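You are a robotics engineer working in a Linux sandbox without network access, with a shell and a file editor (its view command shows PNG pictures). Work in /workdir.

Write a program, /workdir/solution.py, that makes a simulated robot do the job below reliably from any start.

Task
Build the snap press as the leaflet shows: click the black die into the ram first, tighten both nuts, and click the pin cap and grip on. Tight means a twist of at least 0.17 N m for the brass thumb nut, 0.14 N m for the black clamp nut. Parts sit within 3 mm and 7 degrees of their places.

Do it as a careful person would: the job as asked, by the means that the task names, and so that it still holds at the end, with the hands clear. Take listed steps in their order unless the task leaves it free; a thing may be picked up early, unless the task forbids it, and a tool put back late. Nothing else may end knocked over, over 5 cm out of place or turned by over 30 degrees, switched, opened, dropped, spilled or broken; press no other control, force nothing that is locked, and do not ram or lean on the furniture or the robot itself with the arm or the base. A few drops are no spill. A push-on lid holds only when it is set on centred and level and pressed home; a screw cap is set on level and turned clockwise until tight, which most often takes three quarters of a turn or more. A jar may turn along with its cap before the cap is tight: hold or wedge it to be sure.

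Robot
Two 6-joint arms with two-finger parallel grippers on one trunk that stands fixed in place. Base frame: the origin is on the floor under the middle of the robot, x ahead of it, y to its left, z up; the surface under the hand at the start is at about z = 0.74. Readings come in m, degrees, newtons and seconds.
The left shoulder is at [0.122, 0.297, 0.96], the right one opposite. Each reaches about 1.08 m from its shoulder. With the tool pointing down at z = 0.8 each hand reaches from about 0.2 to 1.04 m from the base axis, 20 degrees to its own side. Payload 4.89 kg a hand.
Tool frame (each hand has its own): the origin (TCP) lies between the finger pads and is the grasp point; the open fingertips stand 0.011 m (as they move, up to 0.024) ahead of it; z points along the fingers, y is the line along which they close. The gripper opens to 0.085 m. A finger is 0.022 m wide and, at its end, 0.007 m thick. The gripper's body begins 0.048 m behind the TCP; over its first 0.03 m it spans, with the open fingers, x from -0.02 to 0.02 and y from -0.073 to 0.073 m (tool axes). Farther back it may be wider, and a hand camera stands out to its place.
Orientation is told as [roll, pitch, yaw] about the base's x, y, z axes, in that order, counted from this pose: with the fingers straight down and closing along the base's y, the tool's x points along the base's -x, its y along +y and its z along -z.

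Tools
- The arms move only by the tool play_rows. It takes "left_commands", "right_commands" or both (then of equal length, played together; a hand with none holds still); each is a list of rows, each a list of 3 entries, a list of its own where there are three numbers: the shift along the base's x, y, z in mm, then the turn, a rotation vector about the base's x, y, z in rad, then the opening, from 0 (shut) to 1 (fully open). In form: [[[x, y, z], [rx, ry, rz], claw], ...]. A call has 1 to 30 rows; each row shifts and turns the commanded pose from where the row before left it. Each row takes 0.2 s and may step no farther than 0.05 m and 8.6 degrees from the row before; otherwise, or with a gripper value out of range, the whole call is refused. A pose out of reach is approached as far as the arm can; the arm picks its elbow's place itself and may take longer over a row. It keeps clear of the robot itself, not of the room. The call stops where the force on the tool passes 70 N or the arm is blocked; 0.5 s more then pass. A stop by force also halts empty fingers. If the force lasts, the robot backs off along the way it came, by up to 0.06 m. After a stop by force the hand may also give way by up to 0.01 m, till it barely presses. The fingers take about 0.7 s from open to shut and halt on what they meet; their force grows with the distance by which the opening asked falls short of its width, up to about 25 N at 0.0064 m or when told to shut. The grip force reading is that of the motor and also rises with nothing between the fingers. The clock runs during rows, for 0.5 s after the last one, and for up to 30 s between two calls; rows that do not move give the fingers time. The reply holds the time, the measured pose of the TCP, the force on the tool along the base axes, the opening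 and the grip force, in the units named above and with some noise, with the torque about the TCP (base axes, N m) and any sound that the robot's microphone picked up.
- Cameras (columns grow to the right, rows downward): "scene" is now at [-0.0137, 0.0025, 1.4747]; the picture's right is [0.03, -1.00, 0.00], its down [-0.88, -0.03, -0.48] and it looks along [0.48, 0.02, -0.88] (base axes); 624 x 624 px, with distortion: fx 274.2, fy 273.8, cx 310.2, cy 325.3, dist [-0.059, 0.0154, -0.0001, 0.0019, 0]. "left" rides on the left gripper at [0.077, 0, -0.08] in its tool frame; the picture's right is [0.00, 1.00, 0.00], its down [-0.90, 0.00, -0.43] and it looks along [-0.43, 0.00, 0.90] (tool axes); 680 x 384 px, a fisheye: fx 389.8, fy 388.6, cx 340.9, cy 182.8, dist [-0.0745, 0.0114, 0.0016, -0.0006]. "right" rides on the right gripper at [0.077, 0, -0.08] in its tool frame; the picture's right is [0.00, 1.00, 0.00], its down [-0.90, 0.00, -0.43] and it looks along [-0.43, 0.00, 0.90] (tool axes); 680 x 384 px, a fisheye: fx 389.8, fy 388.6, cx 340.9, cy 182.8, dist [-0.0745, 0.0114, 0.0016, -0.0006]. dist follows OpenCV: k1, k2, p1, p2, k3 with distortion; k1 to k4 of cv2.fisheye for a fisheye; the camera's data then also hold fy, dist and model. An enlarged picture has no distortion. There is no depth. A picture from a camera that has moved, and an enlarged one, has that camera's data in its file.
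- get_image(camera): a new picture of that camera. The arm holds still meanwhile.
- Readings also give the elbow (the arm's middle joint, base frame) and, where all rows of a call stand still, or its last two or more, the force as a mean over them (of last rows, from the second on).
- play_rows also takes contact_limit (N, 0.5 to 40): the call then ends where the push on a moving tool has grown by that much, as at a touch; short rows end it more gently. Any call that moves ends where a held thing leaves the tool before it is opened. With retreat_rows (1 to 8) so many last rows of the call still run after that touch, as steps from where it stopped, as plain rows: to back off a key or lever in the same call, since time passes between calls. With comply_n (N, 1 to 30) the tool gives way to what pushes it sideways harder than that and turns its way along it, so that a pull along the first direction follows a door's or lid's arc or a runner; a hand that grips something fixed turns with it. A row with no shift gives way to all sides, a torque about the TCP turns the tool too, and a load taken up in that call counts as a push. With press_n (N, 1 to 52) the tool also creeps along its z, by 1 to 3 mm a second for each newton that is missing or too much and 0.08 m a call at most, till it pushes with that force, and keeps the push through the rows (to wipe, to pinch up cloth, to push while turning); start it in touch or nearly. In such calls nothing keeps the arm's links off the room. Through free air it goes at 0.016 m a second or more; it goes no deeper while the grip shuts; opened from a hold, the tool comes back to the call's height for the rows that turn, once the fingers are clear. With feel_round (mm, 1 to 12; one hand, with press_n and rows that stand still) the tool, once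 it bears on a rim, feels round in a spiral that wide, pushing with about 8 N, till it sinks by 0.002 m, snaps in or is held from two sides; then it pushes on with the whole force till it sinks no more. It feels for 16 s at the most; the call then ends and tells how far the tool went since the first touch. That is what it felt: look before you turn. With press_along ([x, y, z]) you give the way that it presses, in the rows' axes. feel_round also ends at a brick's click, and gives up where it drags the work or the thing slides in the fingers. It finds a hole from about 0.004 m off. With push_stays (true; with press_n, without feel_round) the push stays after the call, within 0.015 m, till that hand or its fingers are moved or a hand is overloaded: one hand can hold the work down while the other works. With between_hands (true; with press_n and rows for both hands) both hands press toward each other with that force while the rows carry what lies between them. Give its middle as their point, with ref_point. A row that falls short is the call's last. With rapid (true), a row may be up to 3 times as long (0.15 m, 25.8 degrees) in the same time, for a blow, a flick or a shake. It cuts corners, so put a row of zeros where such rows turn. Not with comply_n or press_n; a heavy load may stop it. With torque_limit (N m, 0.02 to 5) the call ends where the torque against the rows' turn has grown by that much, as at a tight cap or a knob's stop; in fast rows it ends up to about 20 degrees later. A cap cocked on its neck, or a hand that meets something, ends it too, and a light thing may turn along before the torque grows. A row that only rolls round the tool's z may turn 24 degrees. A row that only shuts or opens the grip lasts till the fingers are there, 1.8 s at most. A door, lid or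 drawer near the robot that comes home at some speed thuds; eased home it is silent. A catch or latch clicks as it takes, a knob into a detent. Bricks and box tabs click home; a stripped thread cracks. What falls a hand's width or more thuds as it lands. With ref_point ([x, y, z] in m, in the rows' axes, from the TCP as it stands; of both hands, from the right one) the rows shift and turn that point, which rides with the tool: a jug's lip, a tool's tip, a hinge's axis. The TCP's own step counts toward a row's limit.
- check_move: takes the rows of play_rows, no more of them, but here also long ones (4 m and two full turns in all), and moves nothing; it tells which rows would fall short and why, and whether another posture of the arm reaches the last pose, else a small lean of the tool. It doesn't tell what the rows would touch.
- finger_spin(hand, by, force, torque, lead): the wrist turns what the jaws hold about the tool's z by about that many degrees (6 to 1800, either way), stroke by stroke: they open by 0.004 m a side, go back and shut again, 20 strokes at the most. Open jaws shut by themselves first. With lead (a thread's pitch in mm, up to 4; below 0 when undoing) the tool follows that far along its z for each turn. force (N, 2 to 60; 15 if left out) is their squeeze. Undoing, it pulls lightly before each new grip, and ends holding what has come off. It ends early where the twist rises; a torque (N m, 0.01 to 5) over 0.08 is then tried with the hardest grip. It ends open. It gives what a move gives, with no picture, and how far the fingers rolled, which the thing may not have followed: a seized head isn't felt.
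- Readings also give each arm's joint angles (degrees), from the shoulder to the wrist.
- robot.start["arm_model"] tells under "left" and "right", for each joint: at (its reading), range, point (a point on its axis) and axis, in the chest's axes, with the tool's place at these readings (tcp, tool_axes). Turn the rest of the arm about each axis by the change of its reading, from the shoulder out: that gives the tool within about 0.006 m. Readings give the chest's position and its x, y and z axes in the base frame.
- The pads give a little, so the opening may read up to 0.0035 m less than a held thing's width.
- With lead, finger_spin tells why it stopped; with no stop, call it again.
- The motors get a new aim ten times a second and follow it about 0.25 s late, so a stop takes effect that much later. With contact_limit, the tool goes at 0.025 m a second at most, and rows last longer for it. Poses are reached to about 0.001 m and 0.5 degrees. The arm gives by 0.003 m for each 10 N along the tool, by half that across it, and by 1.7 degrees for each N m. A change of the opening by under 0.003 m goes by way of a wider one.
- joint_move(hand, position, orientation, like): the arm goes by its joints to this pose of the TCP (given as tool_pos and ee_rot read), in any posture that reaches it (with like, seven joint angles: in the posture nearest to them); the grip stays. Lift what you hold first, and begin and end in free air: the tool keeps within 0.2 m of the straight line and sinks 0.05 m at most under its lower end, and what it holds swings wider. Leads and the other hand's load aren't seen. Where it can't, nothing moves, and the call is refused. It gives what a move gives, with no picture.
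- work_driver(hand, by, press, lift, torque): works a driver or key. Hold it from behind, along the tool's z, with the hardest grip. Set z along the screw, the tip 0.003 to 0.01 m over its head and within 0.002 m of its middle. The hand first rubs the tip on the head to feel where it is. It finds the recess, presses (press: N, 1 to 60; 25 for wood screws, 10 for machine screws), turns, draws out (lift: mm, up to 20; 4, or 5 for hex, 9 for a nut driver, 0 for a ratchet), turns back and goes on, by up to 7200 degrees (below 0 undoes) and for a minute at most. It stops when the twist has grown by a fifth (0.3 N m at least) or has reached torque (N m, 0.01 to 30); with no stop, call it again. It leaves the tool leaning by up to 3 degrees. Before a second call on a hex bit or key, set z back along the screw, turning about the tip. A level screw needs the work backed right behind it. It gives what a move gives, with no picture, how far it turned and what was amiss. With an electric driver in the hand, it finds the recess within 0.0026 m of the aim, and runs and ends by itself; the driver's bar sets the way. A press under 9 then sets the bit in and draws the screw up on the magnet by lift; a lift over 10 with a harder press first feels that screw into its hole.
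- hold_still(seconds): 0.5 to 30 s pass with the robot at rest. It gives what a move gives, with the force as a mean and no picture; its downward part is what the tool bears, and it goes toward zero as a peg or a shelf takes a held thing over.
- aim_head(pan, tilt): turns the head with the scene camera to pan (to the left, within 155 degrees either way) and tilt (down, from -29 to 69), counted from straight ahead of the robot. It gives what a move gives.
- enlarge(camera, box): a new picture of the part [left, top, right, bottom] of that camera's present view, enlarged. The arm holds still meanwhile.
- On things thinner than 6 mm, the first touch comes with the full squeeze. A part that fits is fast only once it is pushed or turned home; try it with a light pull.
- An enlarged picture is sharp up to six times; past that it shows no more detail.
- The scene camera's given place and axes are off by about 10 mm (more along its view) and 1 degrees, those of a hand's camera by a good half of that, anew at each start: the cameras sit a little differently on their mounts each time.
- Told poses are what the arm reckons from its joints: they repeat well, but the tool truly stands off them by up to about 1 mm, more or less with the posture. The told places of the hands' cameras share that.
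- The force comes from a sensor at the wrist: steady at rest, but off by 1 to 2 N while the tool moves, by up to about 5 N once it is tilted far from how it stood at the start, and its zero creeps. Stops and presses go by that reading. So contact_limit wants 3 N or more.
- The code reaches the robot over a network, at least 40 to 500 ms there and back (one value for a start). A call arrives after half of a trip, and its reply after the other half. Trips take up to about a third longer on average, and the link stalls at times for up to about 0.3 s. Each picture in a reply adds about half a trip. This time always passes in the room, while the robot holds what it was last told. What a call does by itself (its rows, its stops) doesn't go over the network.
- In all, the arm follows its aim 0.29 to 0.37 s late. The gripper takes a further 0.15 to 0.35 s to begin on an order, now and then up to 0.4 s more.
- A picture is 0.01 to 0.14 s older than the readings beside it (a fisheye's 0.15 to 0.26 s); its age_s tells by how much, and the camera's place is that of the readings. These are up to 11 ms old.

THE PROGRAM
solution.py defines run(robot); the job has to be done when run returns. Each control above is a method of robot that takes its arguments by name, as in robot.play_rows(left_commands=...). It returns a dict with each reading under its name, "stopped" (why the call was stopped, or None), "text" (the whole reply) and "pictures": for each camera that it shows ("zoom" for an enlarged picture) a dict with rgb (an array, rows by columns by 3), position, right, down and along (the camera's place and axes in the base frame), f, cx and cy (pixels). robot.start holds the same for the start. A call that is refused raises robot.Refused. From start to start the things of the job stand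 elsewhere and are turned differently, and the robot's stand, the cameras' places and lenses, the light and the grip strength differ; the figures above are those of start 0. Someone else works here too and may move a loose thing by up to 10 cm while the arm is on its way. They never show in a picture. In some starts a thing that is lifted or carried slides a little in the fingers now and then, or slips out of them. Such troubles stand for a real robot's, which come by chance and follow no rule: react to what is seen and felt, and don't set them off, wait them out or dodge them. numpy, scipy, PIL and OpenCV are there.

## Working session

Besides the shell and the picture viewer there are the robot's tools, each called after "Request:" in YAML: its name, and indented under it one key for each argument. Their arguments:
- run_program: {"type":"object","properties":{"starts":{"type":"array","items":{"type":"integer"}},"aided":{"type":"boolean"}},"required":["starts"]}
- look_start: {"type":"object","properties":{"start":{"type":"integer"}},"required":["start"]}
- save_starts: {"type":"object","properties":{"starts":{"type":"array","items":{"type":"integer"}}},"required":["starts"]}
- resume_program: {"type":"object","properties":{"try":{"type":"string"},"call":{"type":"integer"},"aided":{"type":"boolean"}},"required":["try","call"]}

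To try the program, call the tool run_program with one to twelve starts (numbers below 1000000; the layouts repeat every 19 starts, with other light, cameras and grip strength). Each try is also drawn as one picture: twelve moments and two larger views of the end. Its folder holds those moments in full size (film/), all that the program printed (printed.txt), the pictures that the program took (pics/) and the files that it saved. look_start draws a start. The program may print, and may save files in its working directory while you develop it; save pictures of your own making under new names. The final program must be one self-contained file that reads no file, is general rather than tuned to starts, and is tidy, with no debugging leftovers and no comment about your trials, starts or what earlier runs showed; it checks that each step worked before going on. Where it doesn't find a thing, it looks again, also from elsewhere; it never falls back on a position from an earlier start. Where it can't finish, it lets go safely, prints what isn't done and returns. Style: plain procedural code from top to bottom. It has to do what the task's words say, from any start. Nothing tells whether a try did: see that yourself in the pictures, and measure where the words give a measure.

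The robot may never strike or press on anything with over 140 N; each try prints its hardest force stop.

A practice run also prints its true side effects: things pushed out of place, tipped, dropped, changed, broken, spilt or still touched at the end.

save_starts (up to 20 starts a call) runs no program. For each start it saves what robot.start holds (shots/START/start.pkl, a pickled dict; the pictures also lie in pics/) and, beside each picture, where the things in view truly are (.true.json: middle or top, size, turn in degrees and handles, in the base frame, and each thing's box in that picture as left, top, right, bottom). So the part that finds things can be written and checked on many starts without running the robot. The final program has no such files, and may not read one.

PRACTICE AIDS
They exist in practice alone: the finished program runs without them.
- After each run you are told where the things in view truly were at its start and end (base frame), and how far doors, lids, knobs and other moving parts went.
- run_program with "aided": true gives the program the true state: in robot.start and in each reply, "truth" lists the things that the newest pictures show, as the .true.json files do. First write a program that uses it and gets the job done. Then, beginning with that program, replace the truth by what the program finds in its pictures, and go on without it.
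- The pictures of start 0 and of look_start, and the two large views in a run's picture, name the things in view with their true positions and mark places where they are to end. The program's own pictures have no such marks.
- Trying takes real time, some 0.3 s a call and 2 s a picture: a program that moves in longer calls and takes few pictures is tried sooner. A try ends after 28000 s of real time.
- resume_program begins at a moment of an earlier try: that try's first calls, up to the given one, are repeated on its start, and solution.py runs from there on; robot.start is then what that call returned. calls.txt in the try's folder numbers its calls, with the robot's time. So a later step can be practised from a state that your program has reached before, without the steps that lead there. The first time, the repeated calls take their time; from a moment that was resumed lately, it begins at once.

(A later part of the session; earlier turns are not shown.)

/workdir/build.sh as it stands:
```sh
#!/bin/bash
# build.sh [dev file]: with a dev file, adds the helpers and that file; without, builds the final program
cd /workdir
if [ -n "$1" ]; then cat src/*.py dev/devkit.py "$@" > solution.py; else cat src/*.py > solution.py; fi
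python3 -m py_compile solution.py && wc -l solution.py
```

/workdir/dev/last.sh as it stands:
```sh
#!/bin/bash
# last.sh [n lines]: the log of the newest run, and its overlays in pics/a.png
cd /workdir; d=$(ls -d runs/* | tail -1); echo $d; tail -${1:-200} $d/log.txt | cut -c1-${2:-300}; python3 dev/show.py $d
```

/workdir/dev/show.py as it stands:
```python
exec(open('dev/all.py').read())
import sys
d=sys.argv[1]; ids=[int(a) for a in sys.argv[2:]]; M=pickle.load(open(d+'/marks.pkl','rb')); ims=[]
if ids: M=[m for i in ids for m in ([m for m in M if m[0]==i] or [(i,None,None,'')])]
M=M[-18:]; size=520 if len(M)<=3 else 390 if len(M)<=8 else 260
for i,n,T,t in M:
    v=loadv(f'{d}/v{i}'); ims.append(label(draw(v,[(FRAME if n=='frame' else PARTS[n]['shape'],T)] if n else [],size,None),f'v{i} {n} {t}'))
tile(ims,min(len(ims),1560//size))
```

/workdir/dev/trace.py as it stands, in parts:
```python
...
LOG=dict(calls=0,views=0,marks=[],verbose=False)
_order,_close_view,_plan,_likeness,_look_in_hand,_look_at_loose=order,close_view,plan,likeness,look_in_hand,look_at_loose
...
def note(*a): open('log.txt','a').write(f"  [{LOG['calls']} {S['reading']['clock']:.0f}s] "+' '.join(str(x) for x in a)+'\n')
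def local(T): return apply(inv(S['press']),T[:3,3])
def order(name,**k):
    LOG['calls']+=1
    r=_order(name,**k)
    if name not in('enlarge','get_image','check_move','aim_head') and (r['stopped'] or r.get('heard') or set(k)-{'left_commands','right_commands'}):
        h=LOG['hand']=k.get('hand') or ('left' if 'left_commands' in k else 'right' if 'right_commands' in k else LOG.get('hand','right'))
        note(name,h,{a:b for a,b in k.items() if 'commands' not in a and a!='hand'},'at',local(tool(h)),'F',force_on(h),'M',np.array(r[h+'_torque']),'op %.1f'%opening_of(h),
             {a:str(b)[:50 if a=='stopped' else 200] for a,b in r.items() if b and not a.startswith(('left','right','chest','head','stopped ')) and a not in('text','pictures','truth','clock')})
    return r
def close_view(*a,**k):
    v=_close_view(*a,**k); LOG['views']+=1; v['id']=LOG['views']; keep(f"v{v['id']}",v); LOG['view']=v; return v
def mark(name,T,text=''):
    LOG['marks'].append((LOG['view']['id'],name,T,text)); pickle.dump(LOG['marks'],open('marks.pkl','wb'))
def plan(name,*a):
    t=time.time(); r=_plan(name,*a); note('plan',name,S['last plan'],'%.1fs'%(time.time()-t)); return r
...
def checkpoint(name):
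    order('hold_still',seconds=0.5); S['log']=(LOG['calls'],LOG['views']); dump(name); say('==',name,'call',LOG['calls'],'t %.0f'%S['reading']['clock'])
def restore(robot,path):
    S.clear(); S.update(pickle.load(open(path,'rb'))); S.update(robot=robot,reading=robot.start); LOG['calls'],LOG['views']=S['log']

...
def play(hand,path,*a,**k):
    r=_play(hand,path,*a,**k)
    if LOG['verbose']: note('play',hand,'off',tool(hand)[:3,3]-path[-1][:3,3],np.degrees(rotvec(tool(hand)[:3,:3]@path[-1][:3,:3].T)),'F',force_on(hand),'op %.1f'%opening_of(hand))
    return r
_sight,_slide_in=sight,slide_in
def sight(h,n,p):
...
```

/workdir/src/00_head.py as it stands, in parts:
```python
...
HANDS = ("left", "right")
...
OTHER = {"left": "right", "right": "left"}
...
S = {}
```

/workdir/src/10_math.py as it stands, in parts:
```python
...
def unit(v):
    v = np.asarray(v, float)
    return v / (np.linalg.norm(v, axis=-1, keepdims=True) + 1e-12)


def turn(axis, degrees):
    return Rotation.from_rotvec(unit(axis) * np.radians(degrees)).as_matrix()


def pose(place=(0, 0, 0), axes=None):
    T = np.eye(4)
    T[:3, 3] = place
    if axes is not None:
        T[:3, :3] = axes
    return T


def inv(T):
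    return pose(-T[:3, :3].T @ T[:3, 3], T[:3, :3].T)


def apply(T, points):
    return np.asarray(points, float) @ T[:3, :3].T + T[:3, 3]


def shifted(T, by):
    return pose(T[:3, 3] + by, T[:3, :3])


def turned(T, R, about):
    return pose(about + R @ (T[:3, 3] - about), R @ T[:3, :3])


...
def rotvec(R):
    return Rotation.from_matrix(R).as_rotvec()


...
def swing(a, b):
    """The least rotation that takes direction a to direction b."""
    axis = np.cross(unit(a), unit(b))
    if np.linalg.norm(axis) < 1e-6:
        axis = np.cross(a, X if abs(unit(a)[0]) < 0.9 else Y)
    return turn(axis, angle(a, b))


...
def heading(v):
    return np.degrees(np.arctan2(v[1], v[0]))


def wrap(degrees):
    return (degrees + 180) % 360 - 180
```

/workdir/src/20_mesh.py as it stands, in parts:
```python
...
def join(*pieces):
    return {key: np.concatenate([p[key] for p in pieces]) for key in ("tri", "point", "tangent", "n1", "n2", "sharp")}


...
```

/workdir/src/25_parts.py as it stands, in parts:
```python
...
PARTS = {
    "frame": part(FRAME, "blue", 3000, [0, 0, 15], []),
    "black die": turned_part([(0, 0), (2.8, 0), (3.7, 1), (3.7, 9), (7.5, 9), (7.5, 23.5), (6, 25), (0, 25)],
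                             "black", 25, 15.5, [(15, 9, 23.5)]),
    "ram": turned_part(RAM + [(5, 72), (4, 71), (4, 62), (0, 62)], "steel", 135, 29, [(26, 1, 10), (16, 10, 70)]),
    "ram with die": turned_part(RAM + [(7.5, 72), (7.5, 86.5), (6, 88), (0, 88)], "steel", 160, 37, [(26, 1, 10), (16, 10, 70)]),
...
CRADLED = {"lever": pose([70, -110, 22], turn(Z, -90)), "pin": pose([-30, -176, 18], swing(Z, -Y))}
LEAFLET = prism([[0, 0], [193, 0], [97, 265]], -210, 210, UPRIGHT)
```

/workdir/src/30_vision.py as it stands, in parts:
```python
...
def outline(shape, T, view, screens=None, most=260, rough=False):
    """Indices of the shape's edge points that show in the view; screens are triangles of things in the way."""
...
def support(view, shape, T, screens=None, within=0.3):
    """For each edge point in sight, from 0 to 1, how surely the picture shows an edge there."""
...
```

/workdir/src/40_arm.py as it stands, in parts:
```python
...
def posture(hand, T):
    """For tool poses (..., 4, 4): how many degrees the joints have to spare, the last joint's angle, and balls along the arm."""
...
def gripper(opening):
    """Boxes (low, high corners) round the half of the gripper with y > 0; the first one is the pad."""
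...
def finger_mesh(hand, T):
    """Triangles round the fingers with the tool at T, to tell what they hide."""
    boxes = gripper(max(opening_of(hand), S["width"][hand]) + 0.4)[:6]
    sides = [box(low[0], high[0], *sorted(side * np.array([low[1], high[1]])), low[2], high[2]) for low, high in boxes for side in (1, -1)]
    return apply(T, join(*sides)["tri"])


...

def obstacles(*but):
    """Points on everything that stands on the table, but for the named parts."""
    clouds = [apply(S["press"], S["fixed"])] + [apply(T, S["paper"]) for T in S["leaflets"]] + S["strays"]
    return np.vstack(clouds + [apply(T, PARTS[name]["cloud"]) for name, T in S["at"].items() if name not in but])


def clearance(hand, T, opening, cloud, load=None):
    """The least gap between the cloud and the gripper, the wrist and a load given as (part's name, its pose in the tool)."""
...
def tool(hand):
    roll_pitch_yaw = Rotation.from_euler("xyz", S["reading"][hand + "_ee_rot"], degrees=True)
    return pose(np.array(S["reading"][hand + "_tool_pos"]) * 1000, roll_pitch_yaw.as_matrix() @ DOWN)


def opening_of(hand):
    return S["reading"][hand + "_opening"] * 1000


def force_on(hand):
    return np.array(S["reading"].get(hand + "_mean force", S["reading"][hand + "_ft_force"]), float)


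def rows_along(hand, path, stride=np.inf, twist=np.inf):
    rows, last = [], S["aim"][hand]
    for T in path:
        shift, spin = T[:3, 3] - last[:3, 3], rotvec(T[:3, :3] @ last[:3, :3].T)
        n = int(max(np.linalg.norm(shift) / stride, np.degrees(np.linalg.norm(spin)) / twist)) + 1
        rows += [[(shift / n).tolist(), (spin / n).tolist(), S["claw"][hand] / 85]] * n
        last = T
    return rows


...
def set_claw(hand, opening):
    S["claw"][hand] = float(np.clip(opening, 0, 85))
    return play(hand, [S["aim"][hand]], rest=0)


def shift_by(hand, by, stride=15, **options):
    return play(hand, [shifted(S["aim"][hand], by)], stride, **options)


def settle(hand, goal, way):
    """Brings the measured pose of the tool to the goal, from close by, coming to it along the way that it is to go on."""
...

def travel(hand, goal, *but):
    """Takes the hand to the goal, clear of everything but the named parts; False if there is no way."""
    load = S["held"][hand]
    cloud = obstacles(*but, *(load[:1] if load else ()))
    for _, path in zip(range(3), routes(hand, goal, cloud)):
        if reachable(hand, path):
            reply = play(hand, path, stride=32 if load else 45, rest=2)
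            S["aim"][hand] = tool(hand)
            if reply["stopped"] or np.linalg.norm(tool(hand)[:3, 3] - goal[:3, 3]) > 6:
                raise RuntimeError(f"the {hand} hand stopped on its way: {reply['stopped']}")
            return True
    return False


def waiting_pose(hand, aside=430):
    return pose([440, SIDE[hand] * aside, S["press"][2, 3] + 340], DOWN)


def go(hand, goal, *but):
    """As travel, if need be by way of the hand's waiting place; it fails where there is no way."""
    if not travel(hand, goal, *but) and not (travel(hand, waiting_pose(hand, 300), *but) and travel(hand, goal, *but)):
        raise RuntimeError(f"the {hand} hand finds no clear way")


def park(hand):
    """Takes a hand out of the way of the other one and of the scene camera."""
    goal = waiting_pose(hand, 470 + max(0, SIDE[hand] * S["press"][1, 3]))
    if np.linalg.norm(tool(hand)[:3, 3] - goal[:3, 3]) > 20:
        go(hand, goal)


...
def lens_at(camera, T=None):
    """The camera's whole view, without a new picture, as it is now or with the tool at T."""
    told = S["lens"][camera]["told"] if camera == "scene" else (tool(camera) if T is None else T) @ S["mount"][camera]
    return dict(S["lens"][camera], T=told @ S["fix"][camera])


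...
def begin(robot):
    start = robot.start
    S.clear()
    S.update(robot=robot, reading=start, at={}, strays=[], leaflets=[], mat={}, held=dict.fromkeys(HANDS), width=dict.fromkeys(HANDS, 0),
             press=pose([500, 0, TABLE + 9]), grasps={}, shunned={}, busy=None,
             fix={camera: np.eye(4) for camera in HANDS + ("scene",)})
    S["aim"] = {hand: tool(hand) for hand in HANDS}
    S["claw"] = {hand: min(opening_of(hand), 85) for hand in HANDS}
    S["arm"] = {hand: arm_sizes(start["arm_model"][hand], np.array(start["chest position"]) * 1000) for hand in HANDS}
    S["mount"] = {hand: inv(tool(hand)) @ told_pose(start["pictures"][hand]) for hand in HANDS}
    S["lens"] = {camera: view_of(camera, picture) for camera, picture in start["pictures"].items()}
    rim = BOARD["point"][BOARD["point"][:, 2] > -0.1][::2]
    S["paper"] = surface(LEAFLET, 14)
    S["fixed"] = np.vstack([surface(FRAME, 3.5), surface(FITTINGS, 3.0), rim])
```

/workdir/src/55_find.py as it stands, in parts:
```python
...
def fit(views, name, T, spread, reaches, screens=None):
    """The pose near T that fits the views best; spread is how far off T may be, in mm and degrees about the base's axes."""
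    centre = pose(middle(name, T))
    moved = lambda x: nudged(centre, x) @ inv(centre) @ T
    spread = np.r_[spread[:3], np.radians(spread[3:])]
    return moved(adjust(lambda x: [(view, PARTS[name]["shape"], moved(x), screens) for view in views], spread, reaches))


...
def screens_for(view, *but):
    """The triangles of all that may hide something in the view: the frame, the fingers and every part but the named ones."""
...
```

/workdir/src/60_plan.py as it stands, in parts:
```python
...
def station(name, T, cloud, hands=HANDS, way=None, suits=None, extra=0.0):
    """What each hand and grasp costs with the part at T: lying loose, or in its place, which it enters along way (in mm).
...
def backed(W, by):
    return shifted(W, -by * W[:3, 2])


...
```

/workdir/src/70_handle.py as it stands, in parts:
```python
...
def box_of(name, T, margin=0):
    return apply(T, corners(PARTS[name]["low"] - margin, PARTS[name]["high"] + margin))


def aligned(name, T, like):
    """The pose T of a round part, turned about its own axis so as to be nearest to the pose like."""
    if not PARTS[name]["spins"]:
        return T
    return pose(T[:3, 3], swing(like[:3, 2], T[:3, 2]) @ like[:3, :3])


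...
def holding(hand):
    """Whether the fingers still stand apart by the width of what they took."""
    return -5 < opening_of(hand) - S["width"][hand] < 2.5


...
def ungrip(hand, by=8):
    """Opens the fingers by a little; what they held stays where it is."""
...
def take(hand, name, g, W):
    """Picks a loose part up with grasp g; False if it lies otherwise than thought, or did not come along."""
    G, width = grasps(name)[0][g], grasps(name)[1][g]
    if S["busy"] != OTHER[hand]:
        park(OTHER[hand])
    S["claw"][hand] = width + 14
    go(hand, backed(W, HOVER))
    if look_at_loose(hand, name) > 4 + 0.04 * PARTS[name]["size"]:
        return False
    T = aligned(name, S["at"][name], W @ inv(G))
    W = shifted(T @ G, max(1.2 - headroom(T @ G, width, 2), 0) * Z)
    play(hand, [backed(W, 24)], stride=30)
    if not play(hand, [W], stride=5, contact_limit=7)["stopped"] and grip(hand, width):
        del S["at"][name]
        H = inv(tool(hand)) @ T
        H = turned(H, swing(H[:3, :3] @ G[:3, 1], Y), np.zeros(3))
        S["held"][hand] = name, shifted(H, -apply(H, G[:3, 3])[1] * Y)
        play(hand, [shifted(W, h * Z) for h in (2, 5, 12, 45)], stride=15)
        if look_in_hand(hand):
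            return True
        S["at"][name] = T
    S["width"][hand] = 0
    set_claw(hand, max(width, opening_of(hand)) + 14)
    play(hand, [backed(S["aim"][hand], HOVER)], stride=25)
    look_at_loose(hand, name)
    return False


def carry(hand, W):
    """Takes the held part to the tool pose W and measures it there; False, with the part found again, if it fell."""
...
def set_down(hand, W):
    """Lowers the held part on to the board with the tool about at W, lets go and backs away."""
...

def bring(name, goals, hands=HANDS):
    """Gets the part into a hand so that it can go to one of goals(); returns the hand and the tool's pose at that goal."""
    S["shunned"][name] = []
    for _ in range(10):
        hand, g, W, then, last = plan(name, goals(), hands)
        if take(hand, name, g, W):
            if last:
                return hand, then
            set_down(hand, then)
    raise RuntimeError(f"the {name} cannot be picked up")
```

```bash
cd /workdir && dev/last.sh
```

```text
runs/014_start12
  [124 216s] plan thumb nut (np.float64(1.1652162084733302), np.int64(0), [('right', 1), ('right', 0)]) 0.3s
  [129 230s] loose thumb nut v34 l 1.11 moved 0.8 [-0.12  0.66 -0.01] at [  96.95 -308.38    0.12] tilt 0.0
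  [131 234s] play_rows right {'contact_limit': 7} at [  97.23 -308.2    28.8 ] F [ 0.3  0.  -0.3] M [0.01 0.05 0.03] op 38.4 {}
  [134 238s] in hand thumb nut v35 l 1.15 mid [-0.3  -0.19 18.38] d [-0.18 -0.19 -0.4 ] [ 0.03 -0.27 -0.01] op 24.0 Fz -1.9 tool [ 0.46 -0.34  0.19]
  [137 244s] in hand thumb nut v36 l 1.20 mid [-0.16 -0.19 18.19] d [ 0.14 -0.   -0.19] [ 0.04 -0.2  -0.01] op 24.0 Fz -1.0 tool [ 0.39  0.12 -0.27]
  [137 244s] sweep 36 104.5996611319871
  [140 248s] in hand thumb nut v37 l 1.19 mid [-0.1  -0.18 18.08] d [ 0.06  0.01 -0.12] [ 0.05 -0.1  -0.01] op 24.0 Fz -0.7 tool [-0.13  0.07  0.02]
  [141 248s] sight frame v38 s 0.83 d [-0.05  0.08  0.06] [-0.01  0.   -0.01]
  [143 252s] play_rows right {'contact_limit': 5} at [ -7.55 -41.97  55.8 ] F [ 1.1 -1.2 -0.4] M [0.15 0.19 0.  ] op 24.0 {'stopped': 'stopped in row 7 (right hand): the force on the to'}
  [143 252s] slid thumb nut short 7.85 off [-0.52 -0.06  7.85] origin [ -7.58 -41.98  27.62]
  [144 253s] hold_still right {'seconds': 0.5} at [ -7.55 -41.97  55.8 ] F [-0.92 -1.34 -0.22] M [0.25 0.21 0.  ] op 24.0 {}
== nut on stud call 144 t 253
  [146 255s] play_rows right {'press_n': 5, 'press_along': [-0.0, -0.0, -1.0]} at [ -7.45 -41.97  55.8 ] F [-3.19 -1.73  4.23] M [ 0.24  0.15 -0.01] op 24.0 {}
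  [147 257s] play_rows right {'press_n': 5, 'press_along': [0, 0, -1], 'torque_limit': 0.2} at [ -7.45 -41.87  55.7 ] F [-4.  -1.   5.9] M [0.08 0.1  0.04] op 24.0 {}
  [147 257s] origin [ -7.56 -41.94  27.52] 68.99825468581216
  [152 265s] play_rows right {'press_n': 5, 'press_along': [0, 0, -1], 'torque_limit': 0.2} at [ -7.35 -42.07  56.2 ] F [-0.1 -1.2  7.3] M [0.05 0.18 0.03] op 24.0 {}
  [152 265s] origin [ -7.28 -41.94  28.02] 68.79633464295436
  [157 274s] play_rows right {'press_n': 5, 'press_along': [0, 0, -1], 'torque_limit': 0.2} at [ -7.55 -41.77  56.  ] F [-1.8 -1.2  7.4] M [0.05 0.09 0.02] op 24.0 {}
  [157 274s] origin [ -7.67 -41.73  27.82] 68.4958112183087
  [162 282s] play_rows right {'press_n': 5, 'press_along': [0, 0, -1], 'torque_limit': 0.2} at [ -7.55 -41.77  56.1 ] F [-0.6 -1.6  4.7] M [0.1  0.08 0.02] op 24.0 {}
  [162 282s] origin [ -7.58 -41.76  27.92] 68.59720745051438
  [167 290s] play_rows right {'press_n': 5, 'press_along': [0, 0, -1], 'torque_limit': 0.2} at [ -8.15 -41.77  56.1 ] F [0.  1.5 6.1] M [0.06 0.22 0.01] op 23.6 {}
  [167 290s] origin [ -8.18 -41.76  27.92] 68.99720745051438
  [172 299s] play_rows right {'press_n': 5, 'press_along': [0, 0, -1], 'torque_limit': 0.2} at [ -8.15 -41.87  56.  ] F [0.7 2.6 3.7] M [0.05 0.19 0.02] op 24.0 {}
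  [172 299s] origin [ -8.19 -41.75  27.82] 68.59476388731282
  [178 308s] play_rows right {'press_n': 5, 'press_along': [0, 0, -1], 'torque_limit': 0.2} at [ -7.95 -41.87  56.1 ] F [ 0.3 -1.7  4.2] M [0.08 0.18 0.01] op 24.0 {}
  [178 308s] origin [ -7.99 -41.75  27.92] 68.89476388731282
  [184 318s] play_rows right {'press_n': 5, 'press_along': [0, 0, -1], 'torque_limit': 0.2} at [ -7.25 -41.97  56.1 ] F [ 0.  -0.5  4.6] M [0.03 0.16 0.03] op 24.0 {}
  [184 318s] origin [ -7.25 -41.87  27.92] 68.6958110907058
```

View /workdir/pics/a.png

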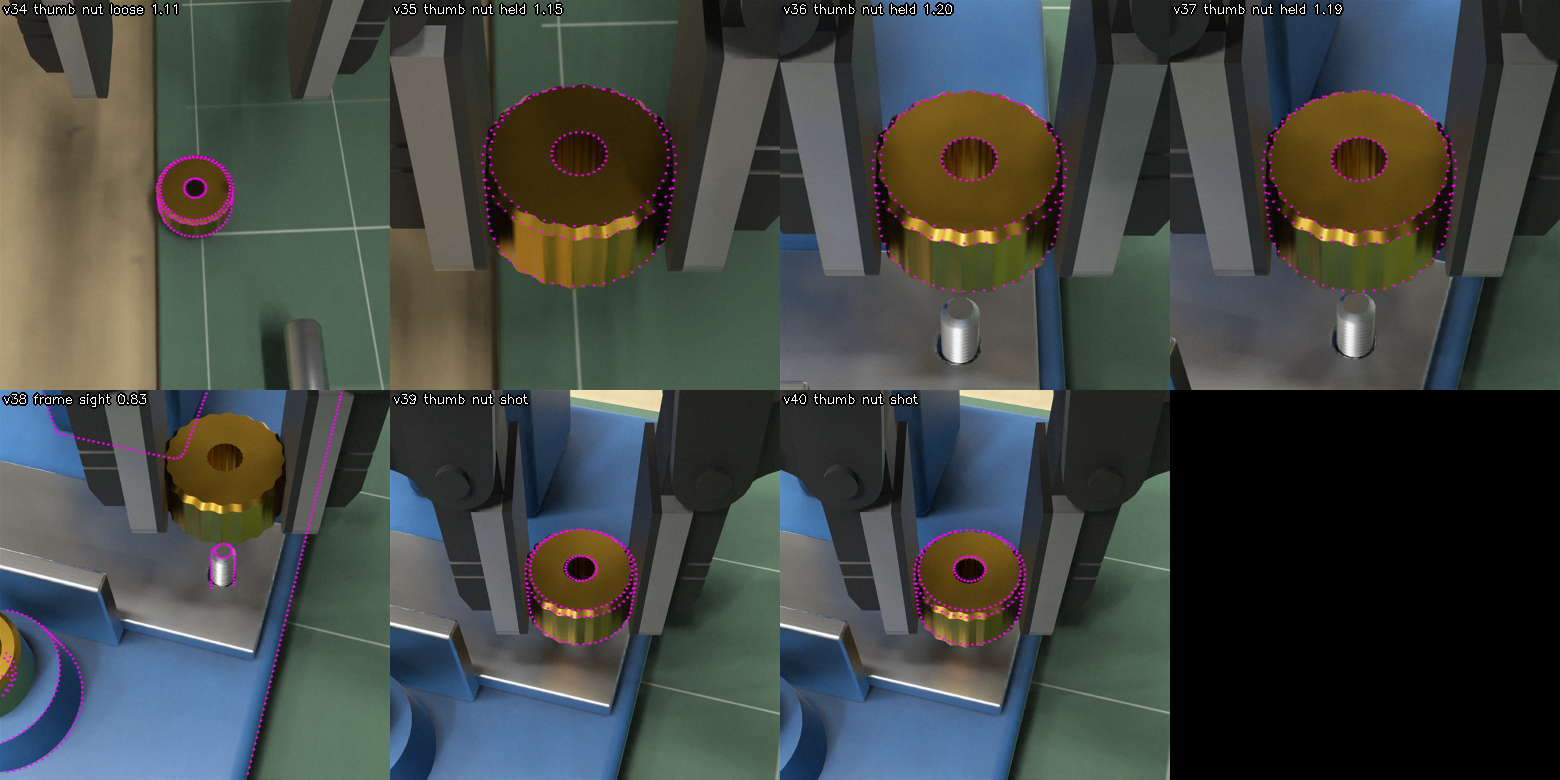

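```bash
cd /workdir && grep -h -i -B1 -A3 "rolled" runs/00*/printed.txt | cut -c1-400 | head -30; grep -n "finger_spin" dev/*.py | cut -c1-250
```

```text
head pan, tilt: [1.9, 61.4]
fingers rolled: 0.0
strokes: 0
stopped: the jaws are shut, and hold nothing
4, -0.18, 0.04]
--
head pan, tilt: [1.9, 61.4]
fingers rolled: 0.0
strokes: 0
stopped: the jaws are shut, and hold nothing
   56.6 [0.4997, -0.1008, 0.9999] [-0.2, -0.1, 90.1] [0.0, -0.2, -0.1] 0.0 19.9 the jaws are shut, and hold nothing 3.7
```

```bash
cd /workdir && cat > dev/m2.py <<'E'
def run(robot):
    restore(robot,'/workdir/runs/014_start12/nut on stud.state'); name='thumb nut'; hand=LOG['hand']='right'
    sweep=36; H=S['held'][hand][1]; A=S['aim'][hand]; z=A[:3,2]; w=24
    def row(a,op,dz=0): return [(dz*z).tolist(),(z*np.radians(a)).tolist(),op/85]
    shut,op=w-9,w+6
    for k in range(24):
        rows=([row(sweep/2,shut,sweep/720)]*2+[row(0,shut),row(0,op)]+[row(-sweep/2,op)]*2+[row(0,shut)])*4
        r=order('play_rows',right_commands=rows,torque_limit=0.09)
        if k%4==3 or r['stopped']:
            v=close_view(hand,box_of(name,tool(hand)@H,10)); T=fit([v],name,tool(hand)@H,[.4,.4,3,.3,.3,.3],(3,2,1.4,1,.7,.5),finger_mesh(hand,v['tool'])); mark(name,T); note('nut',local(T),'tool says',local(tool(hand)@H),heading(tool(hand)[:3,1]))
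        if r['stopped']: note(r['text'][-300:]); break
    S['aim'][hand]=tool(hand)
    checkpoint('nut down')
E
./build.sh dev/trace.py dev/m2.py
```

```text
1639 solution.py
```

Request:
resume_program:
  try: "014_start12"
  call: 144

```text
start 12: the program ran to its end; ended at 428 s after 20 calls; force stops 0; side effects: none; picture: runs/015_start12/film.png
truly, at the start (base frame, m): brass die middle [0.528, 0.069, 0.761], turned -43.0 degrees; edge guide middle [0.336, -0.008, 0.76], turned 119.0 degrees; press head middle [0.555, 0.212, 0.796], turned 124.0 degrees; return spring middle [0.509, 0.376, 0.763], turned 155.0 degrees; ram middle [0.616, 0.373, 0.785], turned 135.0 degrees; press lever middle [0.607, -0.232, 0.771], turned 0.0 degrees; pivot pin middle [0.507, -0.253, 0.767], turned -103.0 degrees; brass thumb nut middle [0.634, -0.359, 0.757], turned -168.0 degrees; black clamp nut middle [0.45, -0.289, 0.757], turned -152.0 degrees; black die middle [0.587, 0.309, 0.761], turned 136.0 degrees; lever grip middle [0.488, -0.414, 0.779], turned 157.0 degrees; pin cap middle [0.429, -0.428, 0.757], turned -21.0 degrees; press frame middle [0.537, -0.05, 0.809], turned -90.0 degrees; snap press leaflet middle [0.782, -0.08, 0.873], turned -91.0 degrees; snap press kit board middle [0.507, -0.05, 0.755], turned -90.0 degrees
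truly, at the end (base frame, m): brass die middle [0.487, -0.049, 0.779], turned -46.0 degrees; edge guide middle [0.528, -0.05, 0.779], turned -90.0 degrees; press head middle [0.555, 0.212, 0.796], turned 124.0 degrees; return spring middle [0.509, 0.376, 0.763], turned 155.0 degrees; ram middle [0.617, 0.374, 0.785], turned 135.0 degrees; press lever middle [0.607, -0.232, 0.771], turned 0.0 degrees; pivot pin middle [0.507, -0.253, 0.767], turned -103.0 degrees; brass thumb nut middle [0.53, -0.092, 0.778], turned -66.0 degrees; black clamp nut middle [0.45, -0.289, 0.757], turned -152.0 degrees; black die middle [0.617, 0.374, 0.825], turned 125.0 degrees; lever grip middle [0.488, -0.414, 0.779], turned 157.0 degrees; pin cap middle [0.429, -0.428, 0.757], turned -21.0 degrees; press frame middle [0.537, -0.05, 0.809], turned -90.0 degrees; snap press kit board middle [0.507, -0.05, 0.755], turned -90.0 degrees; snap press leaflet middle [0.782, -0.08, 0.873], turned -91.0 degrees
== nut down call 164 t 428
```

```bash
cd /workdir && dev/last.sh
```

```text
runs/015_start12
  [145 265s] play_rows right {'torque_limit': 0.09} at [ -6.55 -41.67  55.7 ] F [ 1.3 -0.9 -0.6] M [0.14 0.19 0.01] op 24.0 {}
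  [146 277s] play_rows right {'torque_limit': 0.09} at [ -6.85 -41.77  56.  ] F [ 0.8  0.  -0.4] M [0.14 0.15 0.  ] op 24.0 {}
  [147 288s] play_rows right {'torque_limit': 0.09} at [ -6.95 -41.67  56.3 ] F [ 0.3 -0.6 -0.8] M [0.1  0.06 0.01] op 24.0 {}
  [148 300s] play_rows right {'torque_limit': 0.09} at [ -6.95 -41.67  56.3 ] F [ 0.9  0.1 -0.7] M [-0.01  0.12  0.01] op 23.6 {}
  [149 300s] nut [ -7.29 -41.87  25.96] tool says [ -7.   -41.78  28.12] 104.69825468581216
  [150 313s] play_rows right {'torque_limit': 0.09} at [ -6.95 -41.57  56.4 ] F [ 1.  -0.9 -1.4] M [ 0.12  0.14 -0.04] op 24.0 {}
  [151 325s] play_rows right {'torque_limit': 0.09} at [ -6.95 -41.67  55.7 ] F [ 0.9 -0.3 -1. ] M [0.05 0.13 0.01] op 24.0 {}
  [152 336s] play_rows right {'torque_limit': 0.09} at [ -6.95 -41.67  56.1 ] F [ 0.2  0.  -0.7] M [0.09 0.05 0.03] op 23.6 {}
  [153 347s] play_rows right {'torque_limit': 0.09} at [ -7.15 -41.77  56.3 ] F [ 1.4 -0.4 -0.8] M [ 0.12  0.23 -0.02] op 24.0 {}
  [154 347s] nut [ -7.44 -41.73  24.4 ] tool says [ -7.2  -41.89  28.12] 104.49825468581216
  [155 359s] play_rows right {'torque_limit': 0.09} at [ -6.95 -41.67  55.8 ] F [ 0.4 -0.9 -0.3] M [0.14 0.05 0.02] op 24.0 {}
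  [156 370s] play_rows right {'torque_limit': 0.09} at [ -6.85 -41.67  56.1 ] F [ 0.6  0.9 -0.5] M [0.11 0.09 0.02] op 23.6 {}
  [157 381s] play_rows right {'torque_limit': 0.09} at [ -6.95 -41.77  56.2 ] F [ 0.8 -0.7 -0.4] M [ 0.13  0.12 -0.01] op 24.0 {}
  [158 393s] play_rows right {'torque_limit': 0.09} at [ -7.05 -41.87  56.1 ] F [ 0.7 -0.5 -0.4] M [0.12 0.1  0.01] op 24.0 {}
  [159 393s] nut [ -7.35 -41.78  22.77] tool says [ -7.06 -41.97  27.92] 104.79860374226969
  [160 405s] play_rows right {'torque_limit': 0.09} at [ -7.05 -41.87  56.4 ] F [ 0.2  0.  -1.4] M [0.09 0.06 0.  ] op 23.6 {}
  [161 417s] play_rows right {'torque_limit': 0.09} at [ -6.95 -41.87  55.8 ] F [ 1.2 -0.6 -0.6] M [ 0.07  0.17 -0.02] op 24.0 {}
  [162 427s] play_rows right {'torque_limit': 0.09} at [ -6.85 -41.97  56.1 ] F [ 1.2 -0.2 -0.9] M [0.03 0.17 0.02] op 30.0 {'stopped': 'stopped in row 25 (right hand): the torque grew by'}
  [163 427s] nut [ -6.85 -42.08  29.87] tool says [ -6.92 -42.11  27.92] 74.99930187326136
  [163 427s] nts allow a turn about the tool's z of: [130.0, -210.0]
chest position: [-0.0001, -0.0, 0.9598]
chest axes: [[1.0, 0.0, 0.0], [0.0, 1.0, 0.0], [0.0, 0.0, 1.0]]
head pan, tilt: [-4.4, 53.9]
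stopped in row 25 (right hand): the torque grew by the amount asked; the commanded pose is now the measured one
  [164 428s] hold_still right {'seconds': 0.5} at [ -6.85 -42.07  56.1 ] F [ 0.68 -0.44 -0.33] M [0.05 0.11 0.01] op 30.0 {}
== nut down call 164 t 428
```

```bash
cd /workdir && python3 - <<'E'
p='src/40_arm.py'; s=open(p).read()
s=s.replace('''        rows += [[(shift / n).tolist(), (spin / n).tolist(), S["claw"][hand] / 85]] * n
''','''        steps = np.diff(np.outer(np.arange(n + 1) / n, shift).round(1), axis=0).round(1)
        rows += [[step.tolist(), (spin / n).tolist(), S["claw"][hand] / 85] for step in steps]
''')
s=s.replace("shift, spin = T[:3, 3] - last[:3, 3], rotvec","shift, spin = T[:3, 3].round(1) - last[:3, 3].round(1), rotvec")
open(p,'w').write(s)
E
cat > dev/m2.py <<'E'
def run(robot):
    restore(robot,'/workdir/runs/015_start12/nut down.state'); name='thumb nut'; hand=LOG['hand']='right'
    H=S['held'][hand][1]; S['claw'][hand]=30; A=S['aim'][hand]; c=A[:3,3]
    A=shifted(turned(A,turn(Z,30),c),-5.5*Z)
    def look():
        v=close_view(hand,box_of(name,tool(hand)@H,10)); T=fit([v],name,tool(hand)@H,[.4,.4,3,.3,.3,.3],(3,2,1.4,1,.7,.5),finger_mesh(hand,v['tool'])); mark(name,T); note('nut',local(T),'tool says',local(tool(hand)@H),heading(tool(hand)[:3,1]))
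    for k in range(3):
        play(hand,[A]); look(); S['width'][hand]=24; set_claw(hand,0); out=[]
        for a in range(0,37,3):
            r=play(hand,[turned(A,turn(Z,-a),c)],rest=0); out.append('%.0f:%.2f'%(heading(tool(hand)[:3,1]),r['right_torque'][2])+(' '+r['heard'] if r.get('heard') else ''))
        note(' '.join(out),r['right_grip_force'])
        set_claw(hand,30)
    look()
E
./build.sh dev/trace.py dev/m2.py
```

```text
1640 solution.py
```

Request:
resume_program:
  try: "015_start12"
  call: 164

```text
start 12: the program ran to its end; ended at 480 s after 52 calls; force stops 0; side effects: none; picture: runs/016_start12/film.png
truly, at the start (base frame, m): brass die middle [0.528, 0.069, 0.761], turned -43.0 degrees; edge guide middle [0.336, -0.008, 0.76], turned 119.0 degrees; press head middle [0.555, 0.212, 0.796], turned 124.0 degrees; return spring middle [0.509, 0.376, 0.763], turned 155.0 degrees; ram middle [0.616, 0.373, 0.785], turned 135.0 degrees; press lever middle [0.607, -0.232, 0.771], turned 0.0 degrees; pivot pin middle [0.507, -0.253, 0.767], turned -103.0 degrees; brass thumb nut middle [0.634, -0.359, 0.757], turned -168.0 degrees; black clamp nut middle [0.45, -0.289, 0.757], turned -152.0 degrees; black die middle [0.587, 0.309, 0.761], turned 136.0 degrees; lever grip middle [0.488, -0.414, 0.779], turned 157.0 degrees; pin cap middle [0.429, -0.428, 0.757], turned -21.0 degrees; press frame middle [0.537, -0.05, 0.809], turned -90.0 degrees; snap press leaflet middle [0.782, -0.08, 0.873], turned -91.0 degrees; snap press kit board middle [0.507, -0.05, 0.755], turned -90.0 degrees
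truly, at the end (base frame, m): brass die middle [0.488, -0.049, 0.779], turned -46.0 degrees; edge guide middle [0.528, -0.05, 0.779], turned -90.0 degrees; press head middle [0.555, 0.212, 0.796], turned 124.0 degrees; return spring middle [0.509, 0.376, 0.763], turned 155.0 degrees; ram middle [0.617, 0.374, 0.785], turned 135.0 degrees; press lever middle [0.607, -0.232, 0.771], turned 0.0 degrees; pivot pin middle [0.507, -0.253, 0.767], turned -103.0 degrees; brass thumb nut middle [0.53, -0.092, 0.778], turned -89.0 degrees; black clamp nut middle [0.45, -0.289, 0.757], turned -152.0 degrees; black die middle [0.617, 0.374, 0.825], turned 125.0 degrees; lever grip middle [0.488, -0.414, 0.779], turned 157.0 degrees; pin cap middle [0.429, -0.428, 0.757], turned -21.0 degrees; press frame middle [0.537, -0.05, 0.809], turned -90.0 degrees; snap press kit board middle [0.507, -0.05, 0.755], turned -90.0 degrees; snap press leaflet middle [0.782, -0.08, 0.873], turned -91.0 degrees
```

```bash
cd /workdir && dev/last.sh
```

```text
runs/016_start12
  [166 430s] nut [ -7.07 -41.56  21.4 ] tool says [ -6.65 -41.97  22.32] 104.8986037422697
  [180 444s] 105:-0.02 102:0.15 99:0.14 96:0.12 93:0.14 91:0.25 87:0.26 84:0.26 81:0.19 78:0.22 76:0.25 72:0.27 70:0.27 37.8
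  [183 447s] nut [ -7.01 -41.56  21.27] tool says [ -6.55 -42.07  22.62] 104.79860374226969
  [197 461s] 105:0.10 102:0.33 100:0.31 96:0.26 93:0.27 90:0.23 87:0.24 84:0.26 81:0.27 78:0.22 75:0.22 72:0.27 69:0.31 37.9
  [200 464s] nut [ -6.92 -41.52  21.14] tool says [ -6.41 -42.16  22.82] 104.99895280298058
  [214 478s] 105:-0.03 102:0.25 99:0.29 96:0.32 94:0.33 90:0.26 87:0.24 84:0.24 81:0.26 78:0.24 75:0.20 72:0.24 69:0.26 37.6
  [216 479s] nut [ -7.37 -41.72  21.36] tool says [ -7.13 -42.1   22.72] 68.89930187326138
```

```bash
cd /workdir && python3 - <<'E'
p='src/25_parts.py'; s=open(p).read()
s=s.replace('''LEAFLET = prism''','''# For each part: what it sits on and, in that thing's axes, its pose there, the way in, how many mm before its seat it
# enters, and the middle and half the size of the region to look at.
CHEEKS = [38, 0, 72], 26
SEATS = {
    "black die": ("ram", pose([0, 0, 63]), -Z, 9, ([0, 0, 42], 36)),
    "brass die": ("frame", pose([-50, 0, 18]), -Z, 12, ([-50, 0, 25], 22)),
    "edge guide": ("frame", pose([-7, 0, 15]), -Z, 17, ([-25, 0, 15], 62)),
    "thumb nut": ("frame", pose([-7, -42, 21]), -Z, 11, ([-7, -42, 20], 24)),
    "head": ("frame", pose([-50, 0, 75]), -Z, 46, ([50, 0, 85], 40)),
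    "clamp nut": ("frame", pose([50, 0, 110]), -Z, 11, ([50, 0, 115], 14)),
    "spring": ("head", pose([0, 0, 34.5]), -Z, 1, ([6, 0, 35], 26)),
    "ram with die": ("head", pose([0, 0, 72], turn(X, 180)), -Z, 78, ([12, 0, 40], 34)),
    "lever": ("head", pose([38, 0, 81.5], turn(Z, 180)), X, 24, CHEEKS),
    "pin": ("head", pose([38, 24.2, 81], swing(Z, -Y)), Y, 38, CHEEKS),
    "cap": ("head", pose([38, 13.8, 81], swing(Z, Y)), -Y, 11, CHEEKS),
    "grip": ("lever", pose([125, 0, 0], swing(Z, X)), -X, 30, ([125, 0, 0], 32)),
}
LEAFLET = prism''')
open(p,'w').write(s)

p='src/40_arm.py'; s=open(p).read()
s=s.replace('''def obstacles(*but):
    """Points on everything that stands on the table, but for the named parts."""
    clouds = [apply(S["press"], S["fixed"])] + [apply(T, S["paper"]) for T in S["leaflets"]] + S["strays"]
''','''def arm_cloud(hand, T, opening):
    """Points on the gripper and the wrist with the tool at T, and on what the hand holds."""
    half = np.vstack([np.stack(np.meshgrid(*[np.linspace(a, b, int((b - a) / 12) + 2) for a, b in zip(low, high)]), -1).reshape(-1, 3)
                      for low, high in gripper(opening)])
    balls = posture(hand, T)[2][:, None] + 55 * unit(np.random.default_rng(0).normal(size=(80, 3)))
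    load = [apply(T @ H, PARTS[name]["cloud"]) for name, H in filter(None, [S["held"][hand]])]
    return np.vstack([apply(T, half), apply(T, half * [1, -1, 1]), balls.reshape(-1, 3)] + load)


def obstacles(*but, hand=None):
    """Points on everything that stands on the table, but for the named parts, and on a hand (by default the one that has to stay)."""
    clouds = [apply(S["press"], S["fixed"])] + [apply(T, S["paper"]) for T in S["leaflets"]] + S["strays"]
    clouds += [arm_cloud(h, tool(h), opening_of(h)) for h in filter(None, [hand or S["busy"]])]
''')
s=s.replace("cloud = obstacles(*but, *(load[:1] if load else ()))","cloud = obstacles(hand=OTHER[hand])")
s=s.replace('''def travel(hand, goal, *but):
    """Takes the hand to the goal, clear of everything but the named parts; False if there is no way."""''','''def travel(hand, goal):
    """Takes the hand to the goal, clear of everything; False if there is no way."""''')
s=s.replace("def go(hand, goal, *but):","def go(hand, goal):").replace("if not travel(hand, goal, *but) and not (travel(hand, waiting_pose(hand, 300), *but) and travel(hand, goal, *but)):","if not travel(hand, goal) and not (travel(hand, waiting_pose(hand, 300)) and travel(hand, goal)):")
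s=s.replace('''    if np.linalg.norm(tool(hand)[:3, 3] - goal[:3, 3]) > 20:
        go(hand, goal)''','''    if hand != S["busy"] and np.linalg.norm(tool(hand)[:3, 3] - goal[:3, 3]) > 20:
        go(hand, goal)''')
open(p,'w').write(s)

p='src/70_handle.py'; s=open(p).read()
s=s.replace('''    if S["busy"] != OTHER[hand]:
        park(OTHER[hand])
''','''    park(OTHER[hand])
''')
old=s[s.index('def bring('):]
s=s.replace(old,'''def bring(name, goals, pick=True):
    """Gets the part into a hand so that it can go to one of goals(); returns the hand and the tool's pose at that goal.

    Without pick, the part is only laid where a hand can take it up in that way.
    """
    S["shunned"][name] = []
    for _ in range(10):
        hand, g, W, then, last = plan(name, goals(), [hand for hand in HANDS if hand != S["busy"]])
        if last and not pick:
            return hand, then
        if take(hand, name, g, W):
            if last:
                return hand, then
            set_down(hand, then)
    raise RuntimeError(f"the {name} cannot be picked up")
''')
open(p,'w').write(s)
E
cat > src/80_build.py <<'E'


# ---------------------------------------------------------------- putting parts in place

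def pose_of(name):
    return S["press"] if name == "frame" else S["at"][name]


def seat_of(name, base=None):
    """A part's pose in its place, the way in, and how many mm before its seat it enters."""
    on, offset, way, depth, _ = SEATS[name]
    base = pose_of(on) if base is None else base
    return base @ offset, base[:3, :3] @ way, depth


def tool_for(hand, seat):
    """The tool's pose with the held part in the seat."""
    name, H = S["held"][hand]
    return aligned(name, seat, S["aim"][hand] @ H) @ inv(H)


def region(name):
    """Which of the edge points of what the part sits on lie near its seat."""
    centre, half = SEATS[name][4]
    return (np.abs(PARTS[SEATS[name][0]]["shape"]["point"] - centre) < half).all(1)


def vantage(hand, name, hover):
    """The tool pose near hover from which the hand's camera sees most of the part's seat."""
    on, cloud, load = SEATS[name][0], obstacles(hand=OTHER[hand]), S["held"][hand]
    shape = {key: value if key == "tri" else value[region(name)] for key, value in PARTS[on]["shape"].items()}
    side = unit(np.cross(Z, hover[:3, 1]))
    best = -np.inf, hover
    for by in [a * side + b * hover[:3, 1] + c * Z for a in (0, 35, -35, 70, -70) for b in (0, 45, -45) for c in (0, 35)]:
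        T = shifted(hover, by)
        if not by.any() or (posture(hand, T)[0] > 2 and clearance(hand, T, S["width"][hand], cloud, load) > 8):
            view = dict(lens_at(hand, T), tool=T)
            seen = len(outline(shape, pose_of(on), view, screens_for(view, on), 400))
            best = max(best, (np.log(seen + 3) - np.linalg.norm(by) / 110 - 0.3 * by.any(), T), key=lambda b: b[0])
    return best[1]


def sight(hand, name):
    """The pose of what the part sits on, as the hand's camera sees it near the seat."""
    on = SEATS[name][0]
    view = close_view(hand, apply(pose_of(on), PARTS[on]["shape"]["point"][region(name)]), 14)
    spread = dict(frame=[1, 1, 0.3, 0.1, 0.1, 0.15], head=[1, 1, 0.3, 0.3, 0.3, 1], lever=[1, 1, 1, 0.3, 2, 2], ram=[2, 2, 0.3, 0.2, 0.2, 0.2])[on]
    return fit([view], on, pose_of(on), spread, (2.5, 2, 1.4, 1, 0.7, 0.5, 0.4), screens_for(view, on))


def press_on(hand, way, force, seconds, **options):
    return play(hand, [S["aim"][hand]], rest=int(5 * seconds), press_n=force, press_along=way.round(4).tolist(), **options)


def relax(hand, idle):
    """Backs off till the tool hardly presses on anything; idle is the force that it reads in free air."""
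    for _ in range(3):
        load, z = force_on(hand) - idle, tool(hand)[:3, 2]
        if np.linalg.norm(load) < 2.5:
            break
        shift_by(hand, 0.15 * load + 0.2 * (load @ z) * z, 4, rest=2)
    S["aim"][hand] = tool(hand)


def slide_in(hand, W, way, depth, push, slack):
    """Slides the held part along way till the tool is at W; True if it got to within slack mm."""
    short = lambda: (W - tool(hand))[:3, 3] @ way
    settle(hand, shifted(W, -(depth + 3) * way), way)
    play(hand, [S["aim"][hand]], rest=2)
    S["idle"][hand] = force_on(hand)
    shift_by(hand, (short() + 0.35 * push) * way, 1.5, rest=0, contact_limit=push)
    if short() > slack:
        press_on(hand, way, push, 1 + short() / 12, feel_round=3)
    arrived = short() < slack
    relax(hand, S["idle"][hand])
    return arrived


def seat_stations(name, hands=HANDS, suits=None, beside=()):
    """The part's seat as a goal for the planner; beside are points to be kept clear as well."""
    seat, way, depth = seat_of(name)
    seats = [seat] + [seat @ pose([0, 0, 27.4], turn(X, 180))] * (name == "spring")
    return [station(name, T, np.vstack([obstacles(name), *beside]), hands, (depth + 15) * way, suits) for T in seats]


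def install(name, goals=None, push=10, slack=1.8, start=None):
    """Takes a part to its seat and slides it in; returns the hand, which still holds it.

    start(hand, seat) may choose the tool's pose at the seat once the part is in the hand.
    """
    hand = None
    for _ in range(6):
        if not (hand and S["held"][hand]):
            hand, W = bring(name, goals or (lambda: seat_stations(name)))
        seat, way, depth = seat_of(name)
        if name == "spring" and (W @ S["held"][hand][1])[2, 2] < 0:
            S["held"][hand] = name, S["held"][hand][1] @ pose([0, 0, 27.4], turn(X, 180))
        W = start(hand, seat) if start else aligned(name, seat, W @ S["held"][hand][1]) @ inv(S["held"][hand][1])
        hover = shifted(W, -(depth + 15) * way)
        look = vantage(hand, name, hover)
        if carry(hand, look):
            seat, way, depth = seat_of(name, sight(hand, name))
            W = tool_for(hand, seat)
            if not np.allclose(look, hover):
                go(hand, shifted(W, -(depth + 15) * way))
            if slide_in(hand, W, way, depth, push, slack) and holding(hand):
                return hand
            shift_by(hand, -((tool(hand) - W)[:3, 3] @ way + depth + 15) * way, 4)
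    raise RuntimeError(f"the {name} does not go into its place")


def withdraw(hand):
    ungrip(hand)
    play(hand, [backed(S["aim"][hand], 12), backed(S["aim"][hand], 45)], stride=15)


def axial(W, G):
    """Only grasps from above the top of a round part, along its axis, will do."""
    return np.where((G[:, 2, 2] < -0.999) & (np.hypot(G[:, 0, 3], G[:, 1, 3]) < 1), 0, np.inf)


def free_sweep(hand, seat):
    """The tool's pose at the start of the longest clockwise stroke that it has room for on a nut, and that stroke in degrees."""
    cloud, W = obstacles(), tool_for(hand, seat)
    poses = [turned(W, turn(Z, -a), seat[:3, 3]) for a in range(0, 360, 3)]
    free = [spare > 4 and min(clearance(hand, shifted(T, h * Z), S["width"][hand] + 6, cloud) for h in (0, 8)) > 1.2
            for T, spare in zip(poses, posture(hand, np.array(poses))[0])]
    runs = [(free * 2 + [False]).index(False, i) - i for i in range(len(free))]
    return poses[np.argmax(runs)], 3 * (min(max(runs), 61) - 1)
E
python3 - <<'E'
p='/workdir/dev/trace.py'; s=open(p).read()
s=s[:s.index('_sight,_slide_in')]
s+='''_sight,_slide_in,_vantage=sight,slide_in,vantage
def vantage(h,n,hover):
    T=_vantage(h,n,hover); note('vantage',n,(T-hover)[:3,3],'tool z',hover[:3,2],'x',hover[:3,0]); return T
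def sight(h,n):
    on=SEATS[n][0]; old=pose_of(on); T=_sight(h,n); v=LOG['view']; s=support(v,PARTS[on]['shape'],T,screens_for(v,on))
    note('sight',on,'v%d'%v['id'],'s %.2f n %d'%(s.mean(),len(s)),'d seat',(seat_of(n,T)[0]-seat_of(n,old)[0])[:3,3],np.degrees(rotvec(T[:3,:3]@old[:3,:3].T))); mark(on,T,'sight %.2f'%s.mean()); return T
def slide_in(h,W,*a,**k):
    r=_slide_in(h,W,*a,**k); n,H=S['held'][h]; note('slid',n,r,'off',(tool(h)@H-W@H)[:3,3],'origin',local(tool(h)@H),'load',force_on(h)-S['idle'][h]); return r
def shot(h,n,T=None):
    T=S['at'][n] if T is None else T; v=close_view(h,box_of(n,T,12)); sc=screens_for(v,n); U=fit([v],n,T,[1.5,1.5,1.5,2,2,2],(3,2,1.4,1,.7,.5),sc)
    note('shot',n,'v%d'%v['id'],'l %.2f'%_likeness(v,n,U,sc),local(U),'d',(U-T)[:3,3],np.degrees(rotvec(U[:3,:3]@T[:3,:3].T))); mark(n,U,'shot'); return U
'''
s=s.replace("LOG['calls'],LOG['views']=S['log']","LOG['calls'],LOG['views']=S['log']; S.setdefault('idle',{})")
open(p,'w').write(s)
E
sed -i 's/grasps={}, shunned={}, busy=None,/grasps={}, shunned={}, idle={}, busy=None,/' src/40_arm.py
cat > dev/m2.py <<'E'
def run(robot):
    restore(robot,'/workdir/runs/012_start12/guide in.state')
    hand=install('head'); withdraw(hand); S['at']['head']=shot(hand,'head'); checkpoint('head on')
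    name='clamp nut'
    hand=install(name,lambda:seat_stations(name,suits=axial),5,9,lambda h,seat:free_sweep(h,seat)[0]); checkpoint('clamp on')
    W,sweep=free_sweep(hand,seat_of(name)[0]); note('sweep',sweep,heading(W[:3,1]),heading(tool(hand)[:3,1]))
    H=S['held'][hand][1]; A=S['aim'][hand]; z=A[:3,2]; w=32
    def row(a,op): return [[0,0,0],(z*np.radians(a)).tolist(),op/85]
    def look():
        v=close_view(hand,box_of(name,tool(hand)@H,10)); T=fit([v],name,tool(hand)@H,[.4,.4,3,.3,.3,.3],(3,2,1.4,1,.7,.5),finger_mesh(hand,v['tool'])); mark(name,T); note('nut',local(T),'tool says',local(tool(hand)@H),heading(tool(hand)[:3,1]))
    shut,op=0,w+6; n=int(sweep/8)+1; m=int(sweep/22)+1; S['claw'][hand]=op
    for k in range(40):
        r=order('play_rows',**{hand+'_commands':[row(0,shut)]+[row(sweep/n,shut)]*n+[row(0,shut),row(0,op)]+[row(-sweep/m,op)]*m},torque_limit=0.08)
        if r['stopped']: S['aim'][hand]=tool(hand); set_claw(hand,op); note('turned',k*sweep+wrap(heading(A[:3,1])-heading(tool(hand)[:3,1]))); look(); break
        S['aim'][hand]=tool(hand); play(hand,[shifted(A,-(k+1)*sweep/360*1.25*Z)])
        if k%4==3: look()
    checkpoint('clamp down')
    A=pose(S['aim'][hand][:3,3],A[:3,:3]); c=A[:3,3]
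    play(hand,[A]); set_claw(hand,0); out=[]
    for a in range(0,int(sweep)+1,4):
        r=play(hand,[turned(A,turn(Z,-a),c)],rest=0); out.append('%.0f:%.2f'%(heading(tool(hand)[:3,1]),r[hand+'_torque'][2])+(' '+r['heard'] if r.get('heard') else ''))
    note(' '.join(out[:14])); note(' '.join(out[14:])); withdraw(hand); shot(hand,'head')
E
./build.sh dev/trace.py dev/m2.py
```

```text
1745 solution.py
```

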